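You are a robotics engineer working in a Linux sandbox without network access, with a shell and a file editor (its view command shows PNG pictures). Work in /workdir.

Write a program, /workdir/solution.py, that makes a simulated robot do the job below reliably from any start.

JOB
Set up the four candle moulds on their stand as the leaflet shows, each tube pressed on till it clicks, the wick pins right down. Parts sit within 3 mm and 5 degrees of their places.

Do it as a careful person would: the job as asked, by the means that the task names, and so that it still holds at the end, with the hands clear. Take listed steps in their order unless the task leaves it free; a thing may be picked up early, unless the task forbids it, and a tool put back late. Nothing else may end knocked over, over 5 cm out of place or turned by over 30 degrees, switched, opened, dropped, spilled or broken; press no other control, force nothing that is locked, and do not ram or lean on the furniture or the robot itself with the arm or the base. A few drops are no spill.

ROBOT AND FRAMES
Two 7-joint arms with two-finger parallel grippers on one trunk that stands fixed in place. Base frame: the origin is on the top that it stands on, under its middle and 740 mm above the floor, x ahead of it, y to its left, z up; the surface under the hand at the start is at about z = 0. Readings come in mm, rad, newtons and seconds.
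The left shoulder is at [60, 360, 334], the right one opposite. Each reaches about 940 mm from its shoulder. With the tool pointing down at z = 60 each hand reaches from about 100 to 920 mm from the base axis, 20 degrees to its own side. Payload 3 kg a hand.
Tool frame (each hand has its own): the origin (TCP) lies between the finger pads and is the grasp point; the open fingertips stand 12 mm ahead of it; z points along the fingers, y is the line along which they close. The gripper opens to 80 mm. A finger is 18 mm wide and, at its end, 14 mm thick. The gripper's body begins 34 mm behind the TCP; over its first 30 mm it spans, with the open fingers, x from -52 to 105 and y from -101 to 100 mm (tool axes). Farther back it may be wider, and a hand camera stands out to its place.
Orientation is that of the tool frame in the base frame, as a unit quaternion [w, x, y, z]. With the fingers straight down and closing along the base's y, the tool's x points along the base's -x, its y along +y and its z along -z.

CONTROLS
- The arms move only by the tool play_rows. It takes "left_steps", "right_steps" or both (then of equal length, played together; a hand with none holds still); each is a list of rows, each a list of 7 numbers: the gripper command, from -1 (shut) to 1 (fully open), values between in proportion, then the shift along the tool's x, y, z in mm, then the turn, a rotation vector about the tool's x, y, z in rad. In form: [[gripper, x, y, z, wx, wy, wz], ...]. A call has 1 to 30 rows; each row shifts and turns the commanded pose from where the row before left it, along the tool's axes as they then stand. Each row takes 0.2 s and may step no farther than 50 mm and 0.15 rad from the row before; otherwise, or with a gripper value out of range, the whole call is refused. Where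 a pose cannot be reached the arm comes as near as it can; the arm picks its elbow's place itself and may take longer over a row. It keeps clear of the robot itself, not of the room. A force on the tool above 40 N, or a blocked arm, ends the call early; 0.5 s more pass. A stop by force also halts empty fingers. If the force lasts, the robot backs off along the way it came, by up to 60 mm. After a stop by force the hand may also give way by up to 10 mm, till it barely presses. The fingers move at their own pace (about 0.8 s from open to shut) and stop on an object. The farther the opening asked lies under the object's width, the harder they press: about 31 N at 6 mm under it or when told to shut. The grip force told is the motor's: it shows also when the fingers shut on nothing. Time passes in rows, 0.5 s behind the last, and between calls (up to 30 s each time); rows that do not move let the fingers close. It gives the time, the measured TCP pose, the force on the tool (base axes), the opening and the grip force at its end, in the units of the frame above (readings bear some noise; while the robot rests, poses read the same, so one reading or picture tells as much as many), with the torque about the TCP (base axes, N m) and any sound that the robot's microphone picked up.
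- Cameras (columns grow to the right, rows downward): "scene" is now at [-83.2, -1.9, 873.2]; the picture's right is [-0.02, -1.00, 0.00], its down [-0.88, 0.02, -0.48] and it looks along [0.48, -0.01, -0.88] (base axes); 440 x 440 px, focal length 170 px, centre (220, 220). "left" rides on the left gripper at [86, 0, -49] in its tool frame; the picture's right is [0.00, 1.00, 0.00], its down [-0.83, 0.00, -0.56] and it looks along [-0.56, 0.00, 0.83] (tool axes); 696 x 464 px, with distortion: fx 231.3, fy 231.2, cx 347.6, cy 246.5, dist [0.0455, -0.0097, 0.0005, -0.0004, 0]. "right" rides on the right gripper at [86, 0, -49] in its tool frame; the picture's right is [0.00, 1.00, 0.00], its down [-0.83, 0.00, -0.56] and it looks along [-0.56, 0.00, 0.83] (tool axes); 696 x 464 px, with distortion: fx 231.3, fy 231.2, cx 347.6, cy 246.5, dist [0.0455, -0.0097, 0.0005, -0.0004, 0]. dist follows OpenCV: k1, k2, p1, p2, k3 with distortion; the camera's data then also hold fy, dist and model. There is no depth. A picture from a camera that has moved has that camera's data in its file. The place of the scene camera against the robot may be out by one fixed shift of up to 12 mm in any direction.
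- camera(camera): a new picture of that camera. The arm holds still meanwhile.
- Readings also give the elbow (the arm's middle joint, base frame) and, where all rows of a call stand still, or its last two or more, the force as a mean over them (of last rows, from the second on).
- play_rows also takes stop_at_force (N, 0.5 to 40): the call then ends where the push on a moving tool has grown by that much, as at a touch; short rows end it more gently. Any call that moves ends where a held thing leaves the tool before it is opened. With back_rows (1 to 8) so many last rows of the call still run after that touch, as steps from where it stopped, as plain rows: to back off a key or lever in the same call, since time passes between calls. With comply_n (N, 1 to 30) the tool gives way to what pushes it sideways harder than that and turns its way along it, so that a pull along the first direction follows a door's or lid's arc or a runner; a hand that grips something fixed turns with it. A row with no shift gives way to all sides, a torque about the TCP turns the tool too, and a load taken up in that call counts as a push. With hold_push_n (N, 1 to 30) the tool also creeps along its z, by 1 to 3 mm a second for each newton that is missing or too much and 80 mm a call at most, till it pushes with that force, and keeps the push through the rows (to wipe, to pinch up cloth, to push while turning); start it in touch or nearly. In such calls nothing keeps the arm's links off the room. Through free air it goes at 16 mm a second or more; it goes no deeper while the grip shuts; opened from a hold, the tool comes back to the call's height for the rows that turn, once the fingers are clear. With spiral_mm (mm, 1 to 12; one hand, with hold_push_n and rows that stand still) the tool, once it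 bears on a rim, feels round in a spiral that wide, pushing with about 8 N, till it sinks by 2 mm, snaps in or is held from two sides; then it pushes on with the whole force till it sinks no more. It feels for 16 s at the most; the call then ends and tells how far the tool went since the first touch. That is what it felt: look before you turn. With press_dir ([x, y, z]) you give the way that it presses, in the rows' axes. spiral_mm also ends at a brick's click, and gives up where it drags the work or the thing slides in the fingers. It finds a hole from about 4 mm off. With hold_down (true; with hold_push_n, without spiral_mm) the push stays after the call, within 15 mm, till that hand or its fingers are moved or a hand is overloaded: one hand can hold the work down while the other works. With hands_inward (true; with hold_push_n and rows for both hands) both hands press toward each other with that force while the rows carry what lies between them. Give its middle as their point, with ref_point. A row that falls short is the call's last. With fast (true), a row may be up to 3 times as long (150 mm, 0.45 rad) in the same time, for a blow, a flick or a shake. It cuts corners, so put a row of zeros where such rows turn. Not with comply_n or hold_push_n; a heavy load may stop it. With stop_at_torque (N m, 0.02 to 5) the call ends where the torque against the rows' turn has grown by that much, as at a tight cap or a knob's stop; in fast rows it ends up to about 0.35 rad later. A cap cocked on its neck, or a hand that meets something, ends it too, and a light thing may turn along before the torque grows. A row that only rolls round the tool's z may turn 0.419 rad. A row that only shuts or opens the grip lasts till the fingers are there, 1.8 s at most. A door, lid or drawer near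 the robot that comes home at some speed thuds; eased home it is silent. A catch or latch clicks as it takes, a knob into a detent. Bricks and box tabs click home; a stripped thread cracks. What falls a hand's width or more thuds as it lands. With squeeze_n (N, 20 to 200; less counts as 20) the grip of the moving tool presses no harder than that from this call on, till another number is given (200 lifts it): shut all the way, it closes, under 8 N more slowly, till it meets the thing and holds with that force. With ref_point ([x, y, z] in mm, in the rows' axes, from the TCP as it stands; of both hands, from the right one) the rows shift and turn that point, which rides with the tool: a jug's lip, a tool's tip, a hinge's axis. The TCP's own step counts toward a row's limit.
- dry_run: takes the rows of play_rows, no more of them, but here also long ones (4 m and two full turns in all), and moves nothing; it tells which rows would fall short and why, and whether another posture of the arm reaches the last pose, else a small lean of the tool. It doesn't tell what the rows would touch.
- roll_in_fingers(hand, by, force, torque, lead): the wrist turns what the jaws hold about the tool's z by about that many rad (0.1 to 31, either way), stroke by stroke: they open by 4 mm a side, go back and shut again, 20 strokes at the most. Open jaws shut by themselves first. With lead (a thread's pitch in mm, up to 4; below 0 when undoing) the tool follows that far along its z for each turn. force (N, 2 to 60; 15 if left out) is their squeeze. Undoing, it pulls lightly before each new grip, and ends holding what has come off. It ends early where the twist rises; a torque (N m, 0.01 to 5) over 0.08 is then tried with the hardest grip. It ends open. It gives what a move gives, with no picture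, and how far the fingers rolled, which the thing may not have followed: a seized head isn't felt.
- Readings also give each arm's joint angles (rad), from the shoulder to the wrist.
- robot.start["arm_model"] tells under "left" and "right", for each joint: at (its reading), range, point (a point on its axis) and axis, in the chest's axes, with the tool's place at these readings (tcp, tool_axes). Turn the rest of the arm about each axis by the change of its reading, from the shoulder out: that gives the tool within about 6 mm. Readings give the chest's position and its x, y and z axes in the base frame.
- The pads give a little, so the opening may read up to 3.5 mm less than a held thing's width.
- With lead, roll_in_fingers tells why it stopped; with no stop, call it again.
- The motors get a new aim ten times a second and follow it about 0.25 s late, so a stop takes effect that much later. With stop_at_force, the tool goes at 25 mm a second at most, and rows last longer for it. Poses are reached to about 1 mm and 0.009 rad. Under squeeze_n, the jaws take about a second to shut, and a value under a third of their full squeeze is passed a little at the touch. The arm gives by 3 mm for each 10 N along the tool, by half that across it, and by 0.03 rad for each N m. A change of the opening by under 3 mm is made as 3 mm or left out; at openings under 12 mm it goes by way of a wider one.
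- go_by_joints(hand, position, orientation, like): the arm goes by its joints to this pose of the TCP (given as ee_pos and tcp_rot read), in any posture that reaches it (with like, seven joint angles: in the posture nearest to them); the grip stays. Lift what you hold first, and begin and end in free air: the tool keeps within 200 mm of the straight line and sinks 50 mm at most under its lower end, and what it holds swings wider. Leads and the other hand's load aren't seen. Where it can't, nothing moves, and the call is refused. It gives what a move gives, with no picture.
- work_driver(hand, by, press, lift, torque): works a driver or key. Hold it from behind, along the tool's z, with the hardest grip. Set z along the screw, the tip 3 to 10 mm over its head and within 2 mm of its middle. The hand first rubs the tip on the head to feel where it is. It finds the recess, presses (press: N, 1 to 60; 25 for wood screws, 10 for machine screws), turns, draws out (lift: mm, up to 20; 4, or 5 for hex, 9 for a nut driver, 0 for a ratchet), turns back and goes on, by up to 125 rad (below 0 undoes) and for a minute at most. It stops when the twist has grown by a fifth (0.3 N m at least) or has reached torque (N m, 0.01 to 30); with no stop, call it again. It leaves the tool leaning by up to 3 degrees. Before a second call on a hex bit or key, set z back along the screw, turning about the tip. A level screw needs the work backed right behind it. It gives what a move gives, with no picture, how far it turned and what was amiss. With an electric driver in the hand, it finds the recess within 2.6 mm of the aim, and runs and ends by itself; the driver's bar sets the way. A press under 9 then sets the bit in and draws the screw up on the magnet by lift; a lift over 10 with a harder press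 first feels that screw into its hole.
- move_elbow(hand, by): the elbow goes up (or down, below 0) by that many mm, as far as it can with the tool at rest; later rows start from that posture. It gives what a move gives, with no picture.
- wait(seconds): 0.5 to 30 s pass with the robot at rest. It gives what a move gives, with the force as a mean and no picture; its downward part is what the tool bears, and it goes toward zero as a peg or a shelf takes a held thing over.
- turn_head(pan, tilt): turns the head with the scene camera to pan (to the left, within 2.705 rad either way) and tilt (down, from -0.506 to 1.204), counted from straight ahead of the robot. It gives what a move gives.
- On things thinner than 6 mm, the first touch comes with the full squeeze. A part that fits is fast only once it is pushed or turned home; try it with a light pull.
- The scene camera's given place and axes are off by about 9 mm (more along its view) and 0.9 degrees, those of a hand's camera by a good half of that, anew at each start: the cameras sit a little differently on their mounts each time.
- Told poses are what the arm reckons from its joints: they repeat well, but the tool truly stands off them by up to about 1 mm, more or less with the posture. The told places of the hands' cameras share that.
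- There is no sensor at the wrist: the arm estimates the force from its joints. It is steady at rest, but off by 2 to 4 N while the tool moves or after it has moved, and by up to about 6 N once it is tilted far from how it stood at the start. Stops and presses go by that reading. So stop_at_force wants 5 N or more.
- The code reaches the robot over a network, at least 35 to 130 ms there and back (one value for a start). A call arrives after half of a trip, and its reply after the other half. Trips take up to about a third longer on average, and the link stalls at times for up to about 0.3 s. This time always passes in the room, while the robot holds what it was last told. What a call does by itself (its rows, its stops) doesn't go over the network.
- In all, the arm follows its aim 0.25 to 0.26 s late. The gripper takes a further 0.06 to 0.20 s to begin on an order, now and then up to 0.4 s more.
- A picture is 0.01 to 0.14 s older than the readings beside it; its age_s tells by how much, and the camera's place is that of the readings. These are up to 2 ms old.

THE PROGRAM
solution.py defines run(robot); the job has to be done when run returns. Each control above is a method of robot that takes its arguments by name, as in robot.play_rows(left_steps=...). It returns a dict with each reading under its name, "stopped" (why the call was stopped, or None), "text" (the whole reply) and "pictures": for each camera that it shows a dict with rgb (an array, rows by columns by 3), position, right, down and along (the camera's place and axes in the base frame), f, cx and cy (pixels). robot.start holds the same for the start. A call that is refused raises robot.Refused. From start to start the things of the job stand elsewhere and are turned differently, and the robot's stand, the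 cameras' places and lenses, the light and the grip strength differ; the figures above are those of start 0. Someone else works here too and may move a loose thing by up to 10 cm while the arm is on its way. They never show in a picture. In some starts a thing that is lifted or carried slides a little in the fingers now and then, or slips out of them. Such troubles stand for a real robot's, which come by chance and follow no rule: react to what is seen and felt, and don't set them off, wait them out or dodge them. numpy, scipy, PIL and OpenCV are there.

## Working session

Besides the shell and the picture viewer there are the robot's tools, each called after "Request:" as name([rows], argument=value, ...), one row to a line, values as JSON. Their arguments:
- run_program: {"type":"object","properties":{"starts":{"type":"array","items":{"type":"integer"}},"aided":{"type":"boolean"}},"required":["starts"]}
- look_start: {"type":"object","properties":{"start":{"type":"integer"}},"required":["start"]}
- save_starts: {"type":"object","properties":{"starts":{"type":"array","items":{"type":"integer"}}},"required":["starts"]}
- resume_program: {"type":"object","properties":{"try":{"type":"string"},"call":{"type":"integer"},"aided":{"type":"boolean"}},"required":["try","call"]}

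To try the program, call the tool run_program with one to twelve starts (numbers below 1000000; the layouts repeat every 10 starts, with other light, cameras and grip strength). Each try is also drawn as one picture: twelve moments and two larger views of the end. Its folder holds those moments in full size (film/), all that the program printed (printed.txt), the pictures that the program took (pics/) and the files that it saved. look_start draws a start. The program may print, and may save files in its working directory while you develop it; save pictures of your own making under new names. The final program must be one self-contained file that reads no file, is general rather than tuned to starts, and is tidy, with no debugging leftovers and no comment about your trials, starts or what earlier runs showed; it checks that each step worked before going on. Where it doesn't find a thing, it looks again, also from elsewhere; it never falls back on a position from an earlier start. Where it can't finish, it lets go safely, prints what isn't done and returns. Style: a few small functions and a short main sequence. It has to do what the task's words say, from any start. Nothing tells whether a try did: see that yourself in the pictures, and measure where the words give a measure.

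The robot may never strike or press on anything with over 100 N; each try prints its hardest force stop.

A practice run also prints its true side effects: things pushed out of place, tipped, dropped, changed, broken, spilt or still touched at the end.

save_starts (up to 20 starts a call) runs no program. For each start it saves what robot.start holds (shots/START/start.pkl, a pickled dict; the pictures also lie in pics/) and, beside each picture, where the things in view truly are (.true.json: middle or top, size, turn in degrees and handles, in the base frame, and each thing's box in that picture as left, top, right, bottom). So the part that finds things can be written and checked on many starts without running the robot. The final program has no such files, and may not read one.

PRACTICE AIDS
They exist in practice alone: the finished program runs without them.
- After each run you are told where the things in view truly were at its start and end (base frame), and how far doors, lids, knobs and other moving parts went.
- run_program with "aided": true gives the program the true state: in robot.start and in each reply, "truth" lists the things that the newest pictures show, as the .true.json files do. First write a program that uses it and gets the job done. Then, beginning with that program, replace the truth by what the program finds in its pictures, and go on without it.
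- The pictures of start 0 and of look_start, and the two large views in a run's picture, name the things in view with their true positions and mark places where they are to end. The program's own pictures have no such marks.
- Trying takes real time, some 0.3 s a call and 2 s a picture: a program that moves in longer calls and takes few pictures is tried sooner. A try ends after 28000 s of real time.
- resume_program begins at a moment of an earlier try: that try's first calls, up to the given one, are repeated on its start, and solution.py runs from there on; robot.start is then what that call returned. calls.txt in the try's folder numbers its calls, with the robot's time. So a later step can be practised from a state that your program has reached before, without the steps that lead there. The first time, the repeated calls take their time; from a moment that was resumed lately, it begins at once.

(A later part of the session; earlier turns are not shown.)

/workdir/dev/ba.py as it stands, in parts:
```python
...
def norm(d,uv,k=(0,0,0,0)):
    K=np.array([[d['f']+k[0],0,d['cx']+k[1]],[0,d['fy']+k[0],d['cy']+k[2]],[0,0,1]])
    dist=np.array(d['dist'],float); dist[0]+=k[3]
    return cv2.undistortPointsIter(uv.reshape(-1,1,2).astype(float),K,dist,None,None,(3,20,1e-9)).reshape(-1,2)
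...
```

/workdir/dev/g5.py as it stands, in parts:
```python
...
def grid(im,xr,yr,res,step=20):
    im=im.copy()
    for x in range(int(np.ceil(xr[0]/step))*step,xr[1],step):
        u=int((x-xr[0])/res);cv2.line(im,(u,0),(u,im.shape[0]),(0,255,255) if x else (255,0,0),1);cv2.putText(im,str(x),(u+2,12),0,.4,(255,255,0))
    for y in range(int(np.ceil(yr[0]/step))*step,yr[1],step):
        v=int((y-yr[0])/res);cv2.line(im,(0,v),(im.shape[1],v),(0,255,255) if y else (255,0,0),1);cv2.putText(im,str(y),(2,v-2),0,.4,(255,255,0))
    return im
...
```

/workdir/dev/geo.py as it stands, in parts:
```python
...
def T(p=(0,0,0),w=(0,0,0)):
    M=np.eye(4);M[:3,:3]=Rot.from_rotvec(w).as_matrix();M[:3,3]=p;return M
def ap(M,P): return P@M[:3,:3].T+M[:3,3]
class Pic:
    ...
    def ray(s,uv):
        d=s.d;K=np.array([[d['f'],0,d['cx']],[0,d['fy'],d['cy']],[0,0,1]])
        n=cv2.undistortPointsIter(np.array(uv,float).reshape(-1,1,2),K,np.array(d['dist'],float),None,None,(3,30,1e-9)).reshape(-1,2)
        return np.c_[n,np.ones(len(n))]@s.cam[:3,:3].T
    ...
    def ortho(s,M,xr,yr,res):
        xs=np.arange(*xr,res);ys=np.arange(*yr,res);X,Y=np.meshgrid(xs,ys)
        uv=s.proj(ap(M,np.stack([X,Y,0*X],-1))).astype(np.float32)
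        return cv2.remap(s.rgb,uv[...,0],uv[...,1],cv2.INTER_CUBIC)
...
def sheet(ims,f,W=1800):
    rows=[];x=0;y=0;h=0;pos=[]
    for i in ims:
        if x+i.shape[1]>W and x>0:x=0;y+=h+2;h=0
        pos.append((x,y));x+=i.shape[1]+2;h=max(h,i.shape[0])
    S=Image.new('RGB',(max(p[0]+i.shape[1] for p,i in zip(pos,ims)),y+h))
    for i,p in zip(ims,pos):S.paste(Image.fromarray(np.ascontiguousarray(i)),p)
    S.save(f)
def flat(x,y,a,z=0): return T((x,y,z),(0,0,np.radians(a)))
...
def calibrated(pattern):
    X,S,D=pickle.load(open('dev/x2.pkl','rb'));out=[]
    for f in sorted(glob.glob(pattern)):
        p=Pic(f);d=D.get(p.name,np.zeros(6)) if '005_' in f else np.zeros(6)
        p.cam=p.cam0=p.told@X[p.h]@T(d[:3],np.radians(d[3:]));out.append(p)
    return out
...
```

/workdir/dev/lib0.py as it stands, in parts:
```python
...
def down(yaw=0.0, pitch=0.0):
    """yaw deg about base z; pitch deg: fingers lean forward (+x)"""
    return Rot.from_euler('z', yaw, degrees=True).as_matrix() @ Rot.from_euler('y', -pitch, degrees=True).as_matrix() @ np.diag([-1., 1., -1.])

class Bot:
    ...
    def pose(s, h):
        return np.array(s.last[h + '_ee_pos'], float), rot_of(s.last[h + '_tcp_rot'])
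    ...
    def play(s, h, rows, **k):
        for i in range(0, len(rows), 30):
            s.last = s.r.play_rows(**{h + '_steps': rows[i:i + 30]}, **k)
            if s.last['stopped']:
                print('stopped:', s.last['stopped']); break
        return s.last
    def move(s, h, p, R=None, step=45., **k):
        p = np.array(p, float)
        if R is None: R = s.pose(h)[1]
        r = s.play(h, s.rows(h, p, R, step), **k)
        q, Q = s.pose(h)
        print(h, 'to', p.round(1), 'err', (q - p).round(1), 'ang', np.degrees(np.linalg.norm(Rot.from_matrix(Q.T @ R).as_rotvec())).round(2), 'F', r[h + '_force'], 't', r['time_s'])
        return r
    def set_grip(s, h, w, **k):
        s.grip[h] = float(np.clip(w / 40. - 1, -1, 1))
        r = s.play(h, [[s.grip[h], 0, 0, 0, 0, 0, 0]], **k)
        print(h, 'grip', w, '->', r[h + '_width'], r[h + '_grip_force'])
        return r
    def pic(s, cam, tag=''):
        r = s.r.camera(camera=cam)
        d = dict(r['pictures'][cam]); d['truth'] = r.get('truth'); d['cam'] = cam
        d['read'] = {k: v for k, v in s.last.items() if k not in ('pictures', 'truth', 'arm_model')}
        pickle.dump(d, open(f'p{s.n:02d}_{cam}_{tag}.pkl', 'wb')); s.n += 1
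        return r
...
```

View /workdir/v/a.png

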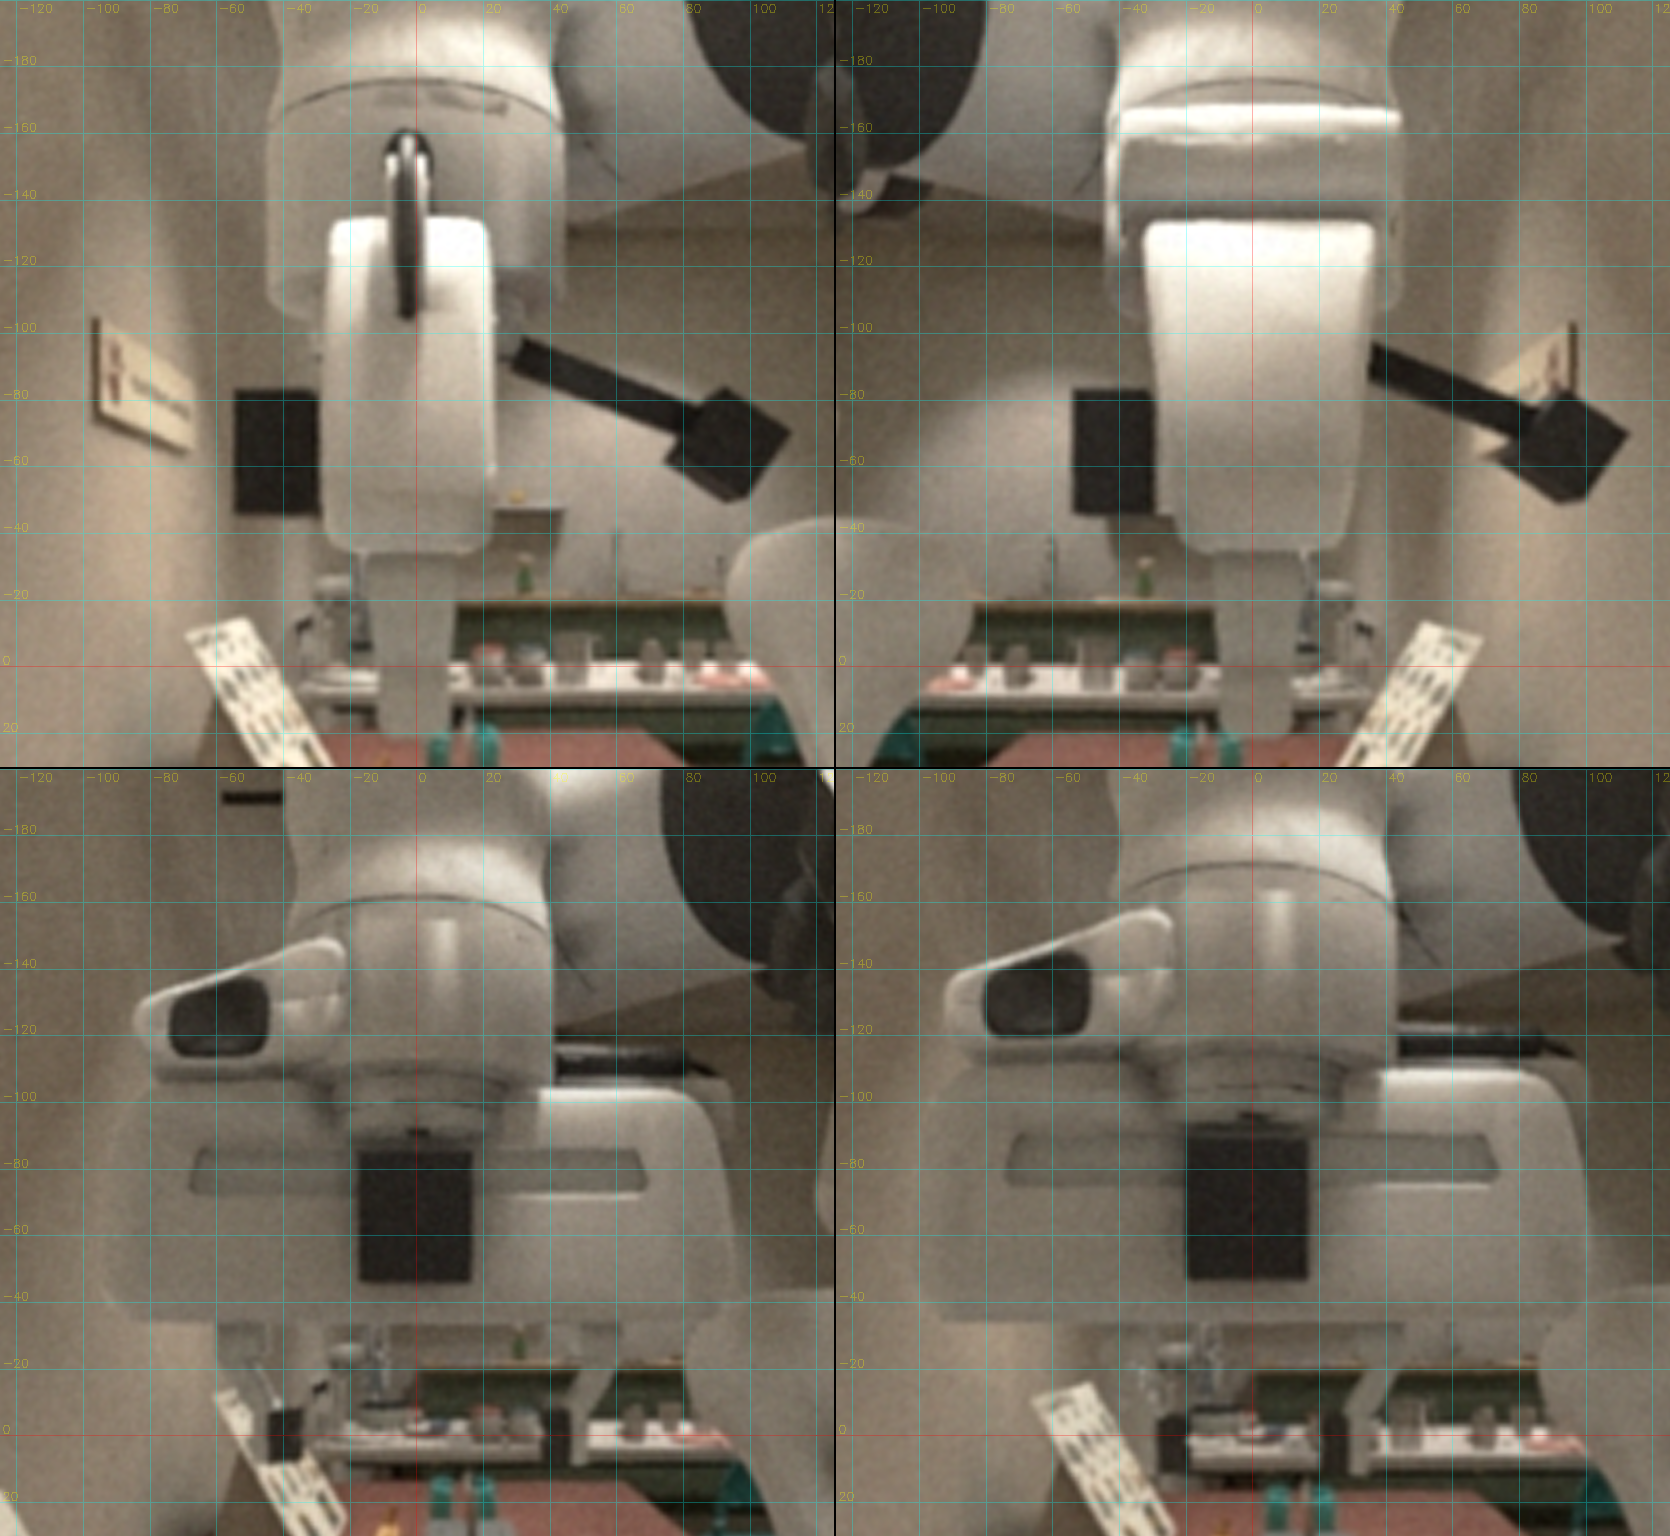

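View /workdir/v/b.png

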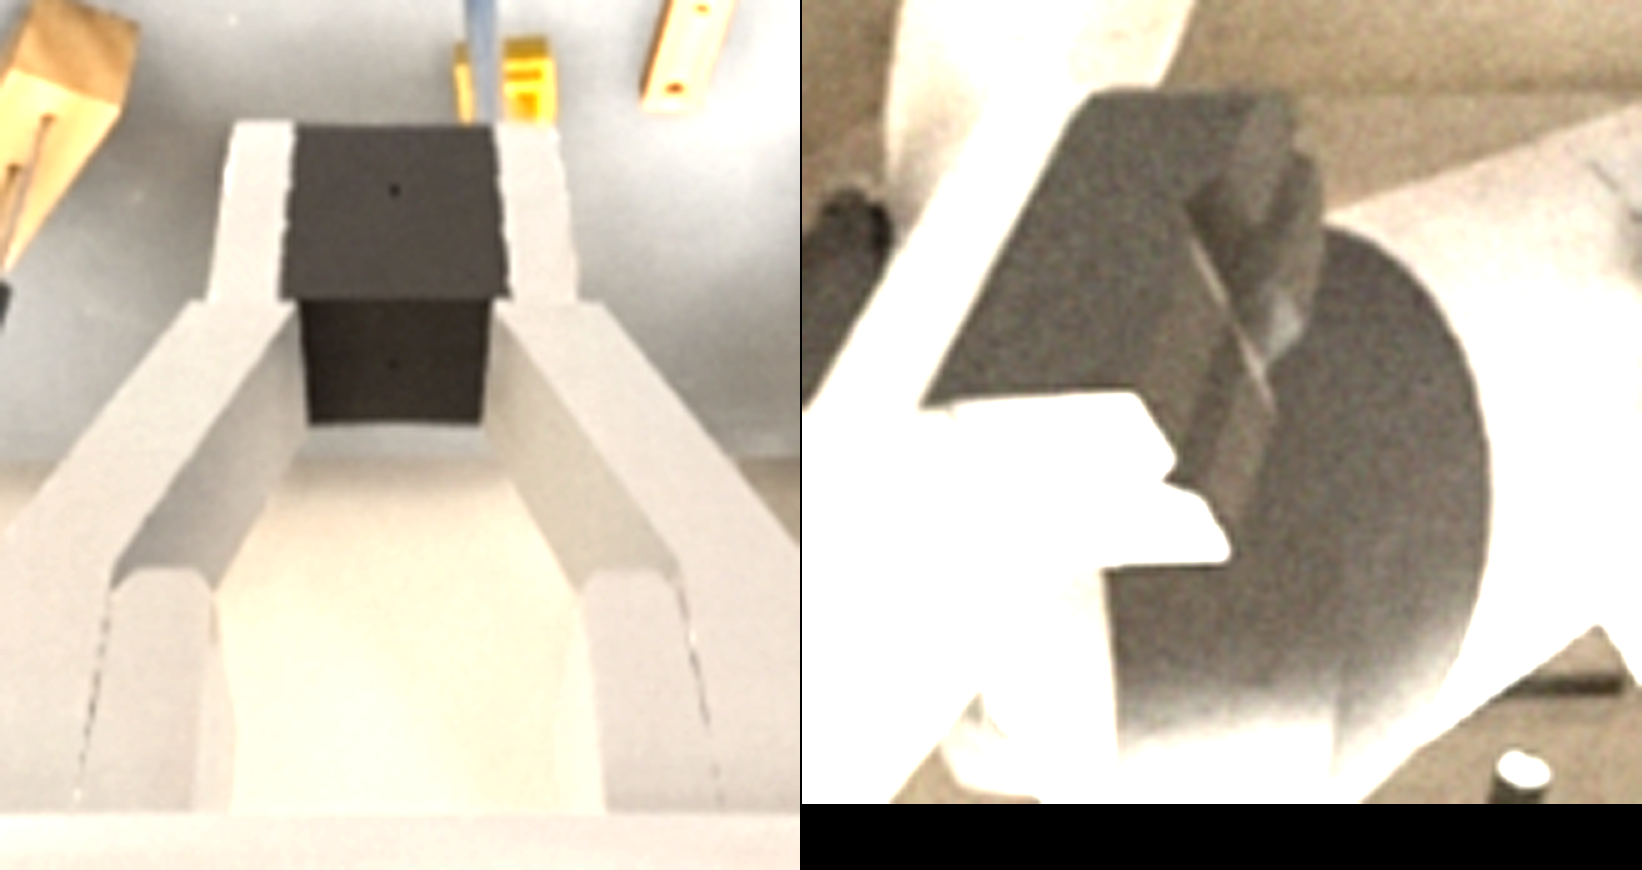

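```bash
cd /workdir; cat > dev/g6.py <<'EOF'
import sys;sys.path.insert(0,'dev')
from geo import *
exec(open('dev/g5.py').read().split("def grid")[1].split("ims=[]")[0].join(["def grid",""]))
pics=calibrated('runs/005_start0/p*.pkl');old=calibrated('runs/003_start0/p*.pkl');g4=calibrated('runs/004_start0/p*.pkl')
def show(p,M,xr,yr,res,step):
    im=p.ortho(M,xr,yr,res);return cv2.addWeighted(im,.7,grid(im,xr,yr,res,step),.3,0)
ims=[show(pics[11],np.eye(4),(-100,300),(-450,450),1.2,50),show(pics[44],np.eye(4),(400,900),(300,900),1.2,50),show(pics[12],np.eye(4),(-100,300),(-450,450),1.2,50)]
XZ=np.array([[1,0,0,0],[0,0,1,0],[0,-1,0,0],[0,0,0,1.]])
ims.append(show(g4[0],XZ,(-200,200),(-400,20),.8,50))
ims.append(show(pics[41],flat(531,313,-122)@XZ,(-90,90),(-160,0),.25,10))
ims.append(show(pics[42],flat(552,-106,-89)@T((-210,0,0))@flat(0,0,90)@XZ,(-130,130),(-280,10),.5,20))
sheet(ims,'v/a.png')
# leaflet corners by triangulation
def tri(obs):
    A=np.zeros((3,3));b=np.zeros(3)
    for p,uv in obs:
        r=p.ray([uv])[0];r/=np.linalg.norm(r);N=np.eye(3)-np.outer(r,r);A+=N;b+=N@p.cam[:3,3]
    return np.linalg.solve(A,b)
def un(x,y,s,ox=0,oy=0): return (695-((x-ox+.5)/s-.5),463-((y-oy+.5)/s-.5))
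L=np.linalg.inv(flat(552,-106,-89))
print(ap(L,tri([(old[1],un(301,235,2.2)),(old[2],un(331,95,1.3)),(old[4],un(30,697,1.3,0,603))])))
print(ap(L,tri([(old[1],un(1210,234,2.2)),(old[3],un(1765,92,1.3,904)),(old[5],un(1470,703,1.3,904,603))])))
print(ap(L,tri([(old[1],un(309,894,2.2)),(old[2],un(333,583,1.3)),(old[8],un(337,1039,1.3,0,603))])))
print(ap(L,tri([(old[1],un(1216,870,2.2)),(old[6],un(568,427,1.3)),(old[5],un(1475,1170,1.3,904,603))])))
EOF
python3 dev/g6.py
```

```text
[-210.78   50.23  264.95]
[209.09  54.64 265.53]
[-208.56  -99.05    6.35]
[210.57 -95.83   5.58]
```

View /workdir/v/a.png

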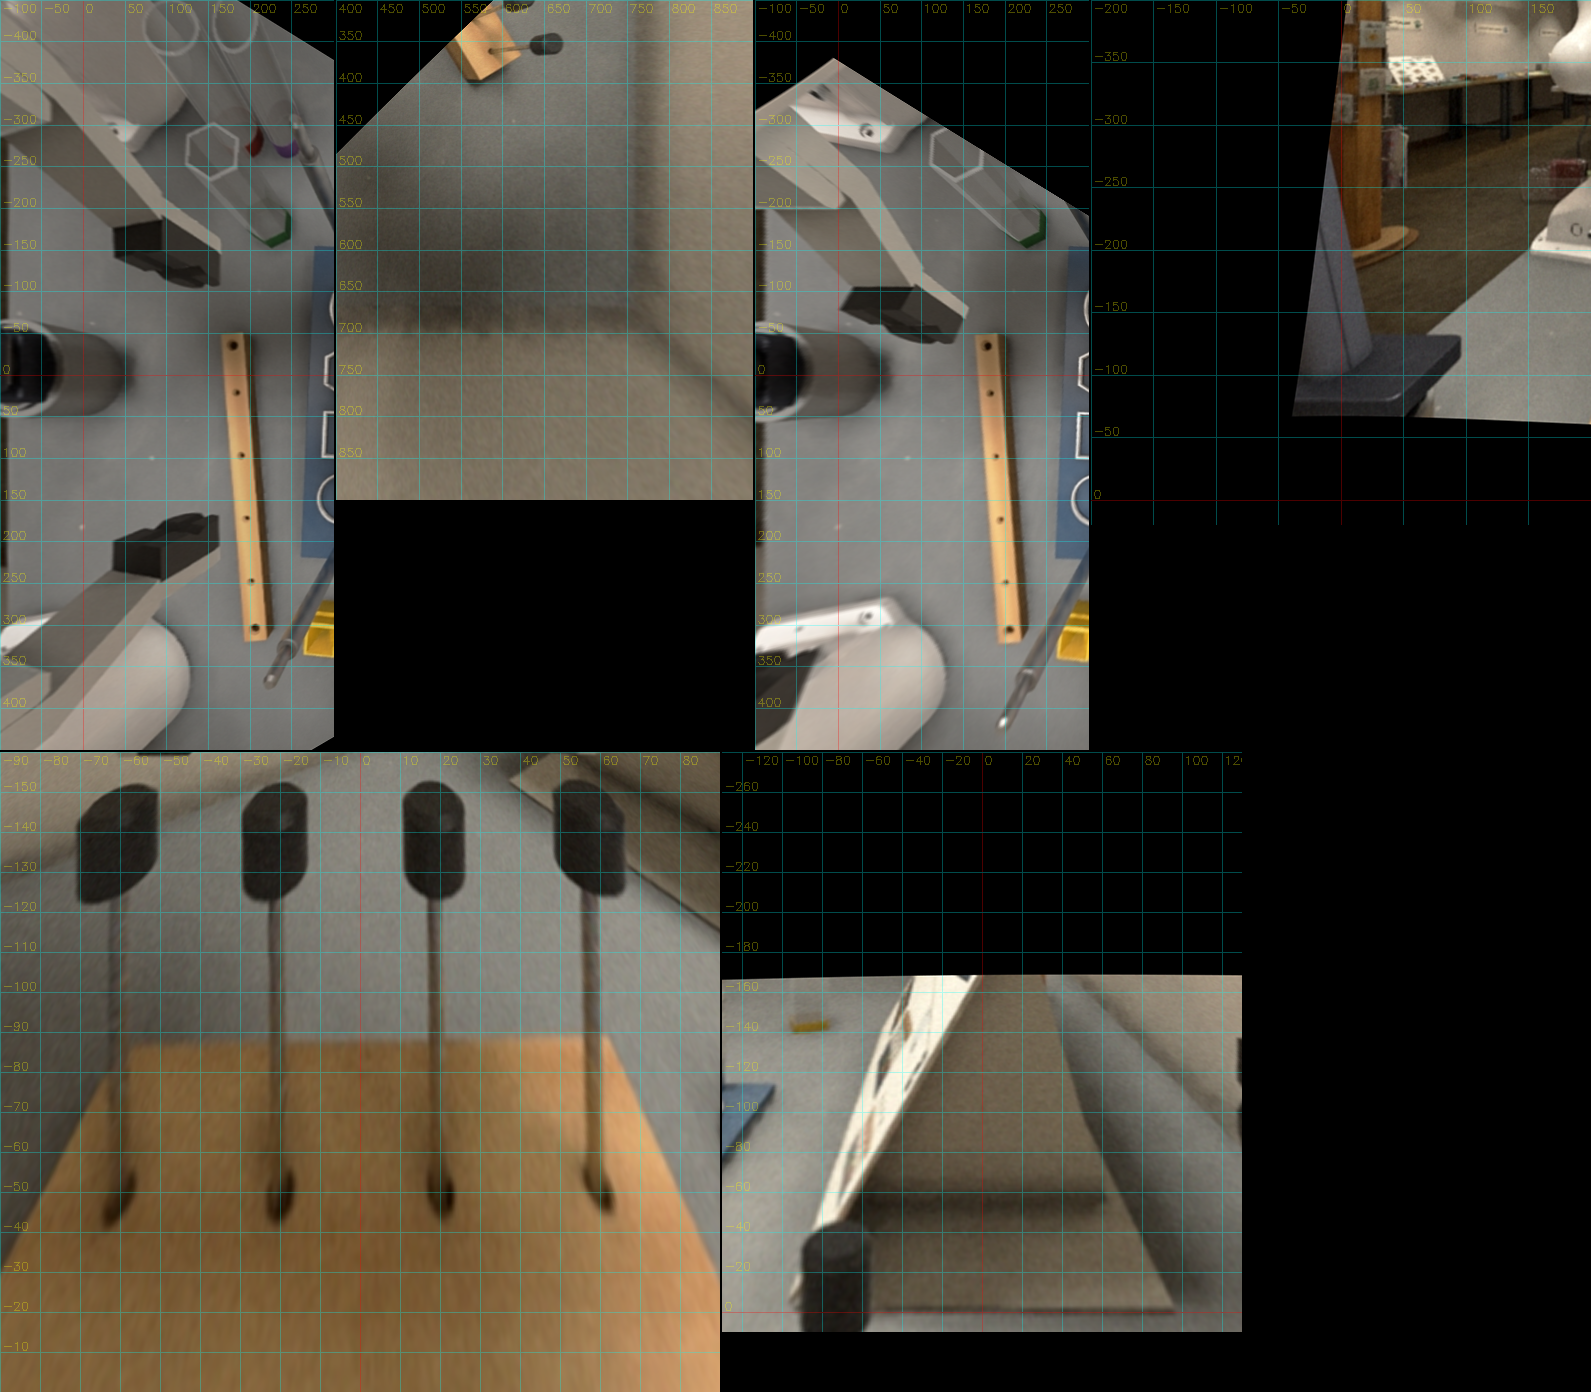

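```bash
cd /workdir; cat dev/lib0.py > solution.py; cat >> solution.py <<'EOF'

def run(robot):
    b = Bot(robot)
    def fine(h, p, R):
        p = np.array(p, float); b.move(h, p, R)
        for _ in range(3):
            q, Q = b.pose(h)
            if np.abs(q - p).max() < 0.55 and np.linalg.norm(Rot.from_matrix(Q.T @ R).as_rotvec()) < 0.007: break
            b.move(h, p, R)
    def brief(r):
        print('   ', [l for l in r['text'].split('\n') if not any(k in l for k in ('joint', 'elbow', 'chest', 'head', 'rot'))], r['stopped'])
    def tr(r, name):
        print('    truth', [(t['centre'], t['yaw'], t['tilt'], t['foot_top_z']) for t in r['truth'] if t['name'] == name])
    S = np.array([321.4, 33.7, 0]); a = -87.46; u = np.array([np.cos(np.radians(a)), np.sin(np.radians(a)), 0]); Z = np.array([0, 0, 1.])
    h = 'right'
    b.move('left', [420, 430, 360], down())
    b.move(h, [380, -50, 337], down()); b.move(h, [330, 30, 200], down(90))
    for p, yaw, pit in (([133, -51, 14], 90, 0), ([150, 0, 14], 90, 0), ([170, 0, 14], 90, 0), ([325, -74, 28], -87, -15), ([197, 369, 20], 90, 0), ([145, 243, 20], 90, 0), ([252, 395, 20], 90, 0), ([371, 418, 20], 90, 0)):
        R = down(yaw, pit); p = np.array(p, float)
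        rows = b.rows(h, np.r_[p[:2], 200], down(0), 500, 3) if yaw < 0 else []
        st = (np.r_[p[:2], 200], down(0)) if yaw < 0 else None
        rows += b.rows(h, np.r_[p[:2], 200], R, 500, 3, start=st) + b.rows(h, p, R, 500, 3, start=(np.r_[p[:2], 200], R))
        print(p, yaw, robot.dry_run(right_steps=rows)['text'])
    # square foot
    R = down(96.1, 15)
    b.move(h, [296.8, 290.4, 200], R); b.set_grip(h, 64); fine(h, [296.8, 290.4, 60], R); b.pic(h, 'pre')
    fine(h, [296.8, 290.4, 20], R); b.pic(h, 'at'); brief(b.set_grip(h, 0))
    b.move(h, [296.8, 290.4, 200], R); tr(b.pic(h, 'held'), 'square foot')
    P = S - 36 * u; R = down(a + 180, 15)
    b.move(h, P + 200 * Z, R); fine(h, P + 45 * Z, R); tr(b.pic(h, 'over'), 'square foot')
    brief(b.move(h, P + 26 * Z, R, step=3, stop_at_force=8)); tr(b.pic(h, 'in'), 'square foot')
    brief(b.set_grip(h, 60)); b.move(h, P + 70 * Z, R); tr(b.pic(h, 'done'), 'square foot'); b.move(h, P + 220 * Z, R)
    # square tube
    Q = np.array([364.4, -337.4, 0]); R = down(69, 0)
    b.move(h, Q + 220 * Z, R); fine(h, Q + 110 * Z, R); b.pic(h, 'pre'); fine(h, Q + 70 * Z, R); b.pic(h, 'at'); brief(b.set_grip(h, 0))
    b.move(h, Q + 240 * Z, R); tr(b.pic(h, 'held'), 'square tube')
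    R = down(a + 180, 0)
    b.move(h, P + 240 * Z, R); fine(h, P + 114 * Z, R); tr(b.pic(h, 'over'), 'square tube')
    brief(b.move(h, P + 90 * Z, R, step=3, stop_at_force=6)); tr(b.pic(h, 'touch'), 'square tube')
    for i in range(10):
        r = b.play(h, [[-1, 0, 0, 1.5, 0, 0, 0]]); brief(r)
        if r['right_force'][2] > 30 or r['stopped']: break
    tr(b.pic(h, 'pressed'), 'square tube')
    b.play(h, [[-1, 0, 0, -6, 0, 0, 0]]); brief(b.last)
    brief(b.set_grip(h, 60)); b.move(h, P + 140 * Z, R); tr(b.pic(h, 'done'), 'square tube'); b.move(h, P + 220 * Z, R)
    # bar
    Q = np.array([202.9, 129, 0]); R = down(85.6, 0)
    b.move(h, Q + 200 * Z, R); fine(h, Q + 60 * Z, R); b.pic(h, 'pre'); fine(h, Q + 14.5 * Z, R); b.pic(h, 'at'); brief(b.set_grip(h, 0))
    b.move(h, Q + 180 * Z, R); tr(b.pic(h, 'held'), 'wick bar')
    R = down(a + 180, 0)
    b.move(h, S + 180 * Z, R); fine(h, S + 160 * Z, R); tr(b.pic(h, 'over'), 'wick bar')
    brief(b.move(h, S + 132 * Z, R, step=3, stop_at_force=8)); tr(b.pic(h, 'in'), 'wick bar')
    brief(b.set_grip(h, 60)); b.move(h, S + 200 * Z, R); tr(b.pic(h, 'done'), 'wick bar')
    b.move(h, [400, -400, 330], down(0))
    # pin
    h = 'left'; Q = np.array([543, 331, 0.]); R = down(-122 + 180 - 90 - 90 + 0, 0); R = down(-122, 0)
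    b.set_grip(h, 40); b.move(h, Q + 250 * Z, R); fine(h, Q + 180 * Z, R); tr(b.pic(h, 'pre'), 'wick pin'); fine(h, Q + 141 * Z, R); b.pic(h, 'at'); brief(b.set_grip(h, 0))
    brief(b.move(h, Q + 200 * Z, R, step=10)); b.move(h, Q + 310 * Z, R); tr(b.pic(h, 'held'), 'wick pin')
    R = down(a, 0)
    b.move(h, [400, 200, 310], R); b.move(h, P + 310 * Z, R); fine(h, P + 280 * Z, R); tr(b.pic(h, 'over'), 'wick pin')
    brief(b.move(h, P + 240 * Z, R, step=4, stop_at_force=6)); tr(b.pic(h, 'in'), 'wick pin')
    brief(b.move(h, P + 146 * Z, R, step=4, stop_at_force=6)); tr(b.pic(h, 'in'), 'wick pin')
    brief(b.set_grip(h, 40)); b.move(h, P + 200 * Z, R); tr(b.pic(h, 'done'), 'wick pin')
EOF
```

```text
(no output)
```

Request:
run_program(starts=[0], aided=true)

```text
start 0: the program ran to its end; ended at 117 s after 116 calls; force stops 8, the hardest at 56 N; side effects: none; picture: runs/006_start0/film.png
truly, at the start (base frame, mm): candle mould stand middle [322.0, 34.0, 70.0], turned -88.0 degrees; round foot middle [466.0, 178.0, 13.0], turned -63.0 degrees; square foot middle [297.0, 291.0, 13.0], turned -84.0 degrees; hexagonal foot middle [345.0, 366.0, 13.0], turned -77.0 degrees; oval foot middle [412.0, 369.0, 13.0], turned -86.0 degrees; wick bar middle [203.0, 129.0, 7.0], turned -95.0 degrees; wick pin middle [564.0, 365.0, 77.0], turned -122.0 degrees; wick pin middle [543.0, 331.0, 77.0], turned -122.0 degrees; wick pin middle [522.0, 296.0, 77.0], turned -122.0 degrees; wick pin middle [501.0, 262.0, 77.0], turned -122.0 degrees; round tube middle [192.0, -282.0, 40.0], turned -105.0 degrees; square tube middle [365.0, -338.0, 40.0], turned -111.0 degrees; hexagonal tube middle [227.0, -177.0, 40.0], turned -87.0 degrees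; oval tube middle [246.0, -287.0, 40.0], turned -84.0 degrees; leaflet middle [552.0, -106.0, 133.0], turned -89.0 degrees; pin block middle [531.0, 313.0, 25.0], turned -122.0 degrees
truly, at the end (base frame, mm): candle mould stand middle [325.0, 72.0, 70.0], turned -90.0 degrees; round foot middle [466.0, 178.0, 13.0], turned -63.0 degrees; square foot middle [297.0, 291.0, 13.0], turned -84.0 degrees; hexagonal foot middle [345.0, 366.0, 13.0], turned -77.0 degrees; wick bar middle [321.0, 35.0, 117.0], turned -88.0 degrees; round tube middle [192.0, -282.0, 40.0], turned -105.0 degrees; square tube middle [320.0, 72.0, 56.0], turned -87.0 degrees; hexagonal tube middle [227.0, -177.0, 40.0], turned -87.0 degrees; oval tube middle [246.0, -287.0, 40.0], turned -84.0 degrees; leaflet middle [552.0, -106.0, 133.0], turned -89.0 degrees; pin block middle [531.0, 313.0, 25.0], turned -122.0 degrees; hexagonal candle middle [660.0, -430.0, 41.0], turned -90.0 degrees; square candle middle [660.0, -510.0, 41.0], turned -70.0 degrees
 [0.6, 1.9, -2.5] t 100.3
    truth [([564.0, 365.0, 77.0], -122.0, 1, [6.0, 147.0]), ([542.0, 332.0, 77.0], -91.0, 2, [6.0, 147.0]), ([522.0, 297.0, 77.0], -122.0, 1, [6.0, 147.0]), ([501.0, 263.0, 77.0], -122.0, 1, [6.0, 147.0])]
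left to [400. 200. 310.] err [-0.2  0.  -1.2] ang 0.26 F [0.2, 1.5, 0.0] t 102.0
left to [319.8  69.7 310. ] err [-0.4  0.2  0.6] ang 0.2 F [0.7, 0.7, -2.3] t 103.5
left to [319.8  69.7 280. ] err [ 1.  -0.3 -0.2] ang 0.28 F [-0.5, 1.4, -0.3] t 104.3
left to [319.8  69.7 280. ] err [ 0.2 -0.1 -0.3] ang 0.41 F [-2.1, 1.1, -0.9] t 105.2
left to [319.8  69.7 280. ] err [ 0.2 -0.1  1. ] ang 0.2 F [-2.1, 0.7, -0.6] t 105.9
left to [319.8  69.7 280. ] err [-0.9  1.1 -0.1] ang 0.34 F [-1.3, 0.8, -0.2] t 106.7
    truth [([501.0, 263.0, 77.0], -122.0, 1, [6.0, 147.0])]
left to [319.8  69.7 240. ] err [ 0.2 -0.5 -0.3] ang 0.2 F [0.1, -0.3, -1.7] t 109.4
    ['time_s: 109.4', 'left_ee_pos: [320.0, 69.2, 239.7]', 'left_force: [0.1, -0.3, -1.7]', 'left_wrist_torque: [0.08, 0.1, -0.1]', 'left_width: 0.0', 'left_grip_force: 23.7', 'right_ee_pos: [399.1, -400.4, 329.1]', 'right_force: [-1.0, -1.1, -0.1]', 'right_wrist_torque: [0.14, -0.15, -0.17]', 'right_width: 59.8', 'right_grip_force: 0.1', 'stops so far: 8, the hardest at 56 N'] None
    truth [([501.0, 263.0, 77.0], -122.0, 1, [6.0, 147.0])]
left to [319.8  69.7 146. ] err [ 1.1 -0.1 -0.2] ang 0.28 F [1.3, 0.6, -1.1] t 114.9
    ['time_s: 114.9', 'left_ee_pos: [320.9, 69.6, 145.8]', 'left_force: [1.3, 0.6, -1.1]', 'left_wrist_torque: [-0.11, 0.17, 0.04]', 'left_width: 0.0', 'left_grip_force: 23.4', 'right_ee_pos: [399.1, -400.4, 329.1]', 'right_force: [-0.8, -0.8, -0.1]', 'right_wrist_torque: [0.12, -0.14, -0.17]', 'right_width: 59.8', 'right_grip_force: 0.0', 'stops so far: 8, the hardest at 56 N'] None
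    truth [([501.0, 263.0, 77.0], -122.0, 1, [6.0, 147.0])]
left grip 40 -> 40.0 0.0
    ['time_s: 116.2', 'left_ee_pos: [320.8, 69.6, 145.8]', 'left_force: [1.3, 1.0, -1.0]', 'left_mean force: [1.3, 0.7, -1.04]', 'left_wrist_torque: [-0.15, 0.16, 0.03]', 'left_width: 40.0', 'left_grip_force: 0.0', 'right_ee_pos: [399.1, -400.4, 329.1]', 'right_force: [-0.8, -0.9, 0.0]', 'right_mean force: [-0.8, -1.01, -0.03]', 'right_wrist_torque: [0.12, -0.13, -0.17]', 'right_width: 59.8', 'right_grip_force: 0.1', 'stops so far: 8, the hardest at 56 N'] None
left to [319.8  69.7 200. ] err [-0.6 -1.1  0.7] ang 0.39 F [-1.0, 2.5, -3.3] t 117.1
    truth [([501.0, 263.0, 77.0], -122.0, 1, [6.0, 147.0])]
```

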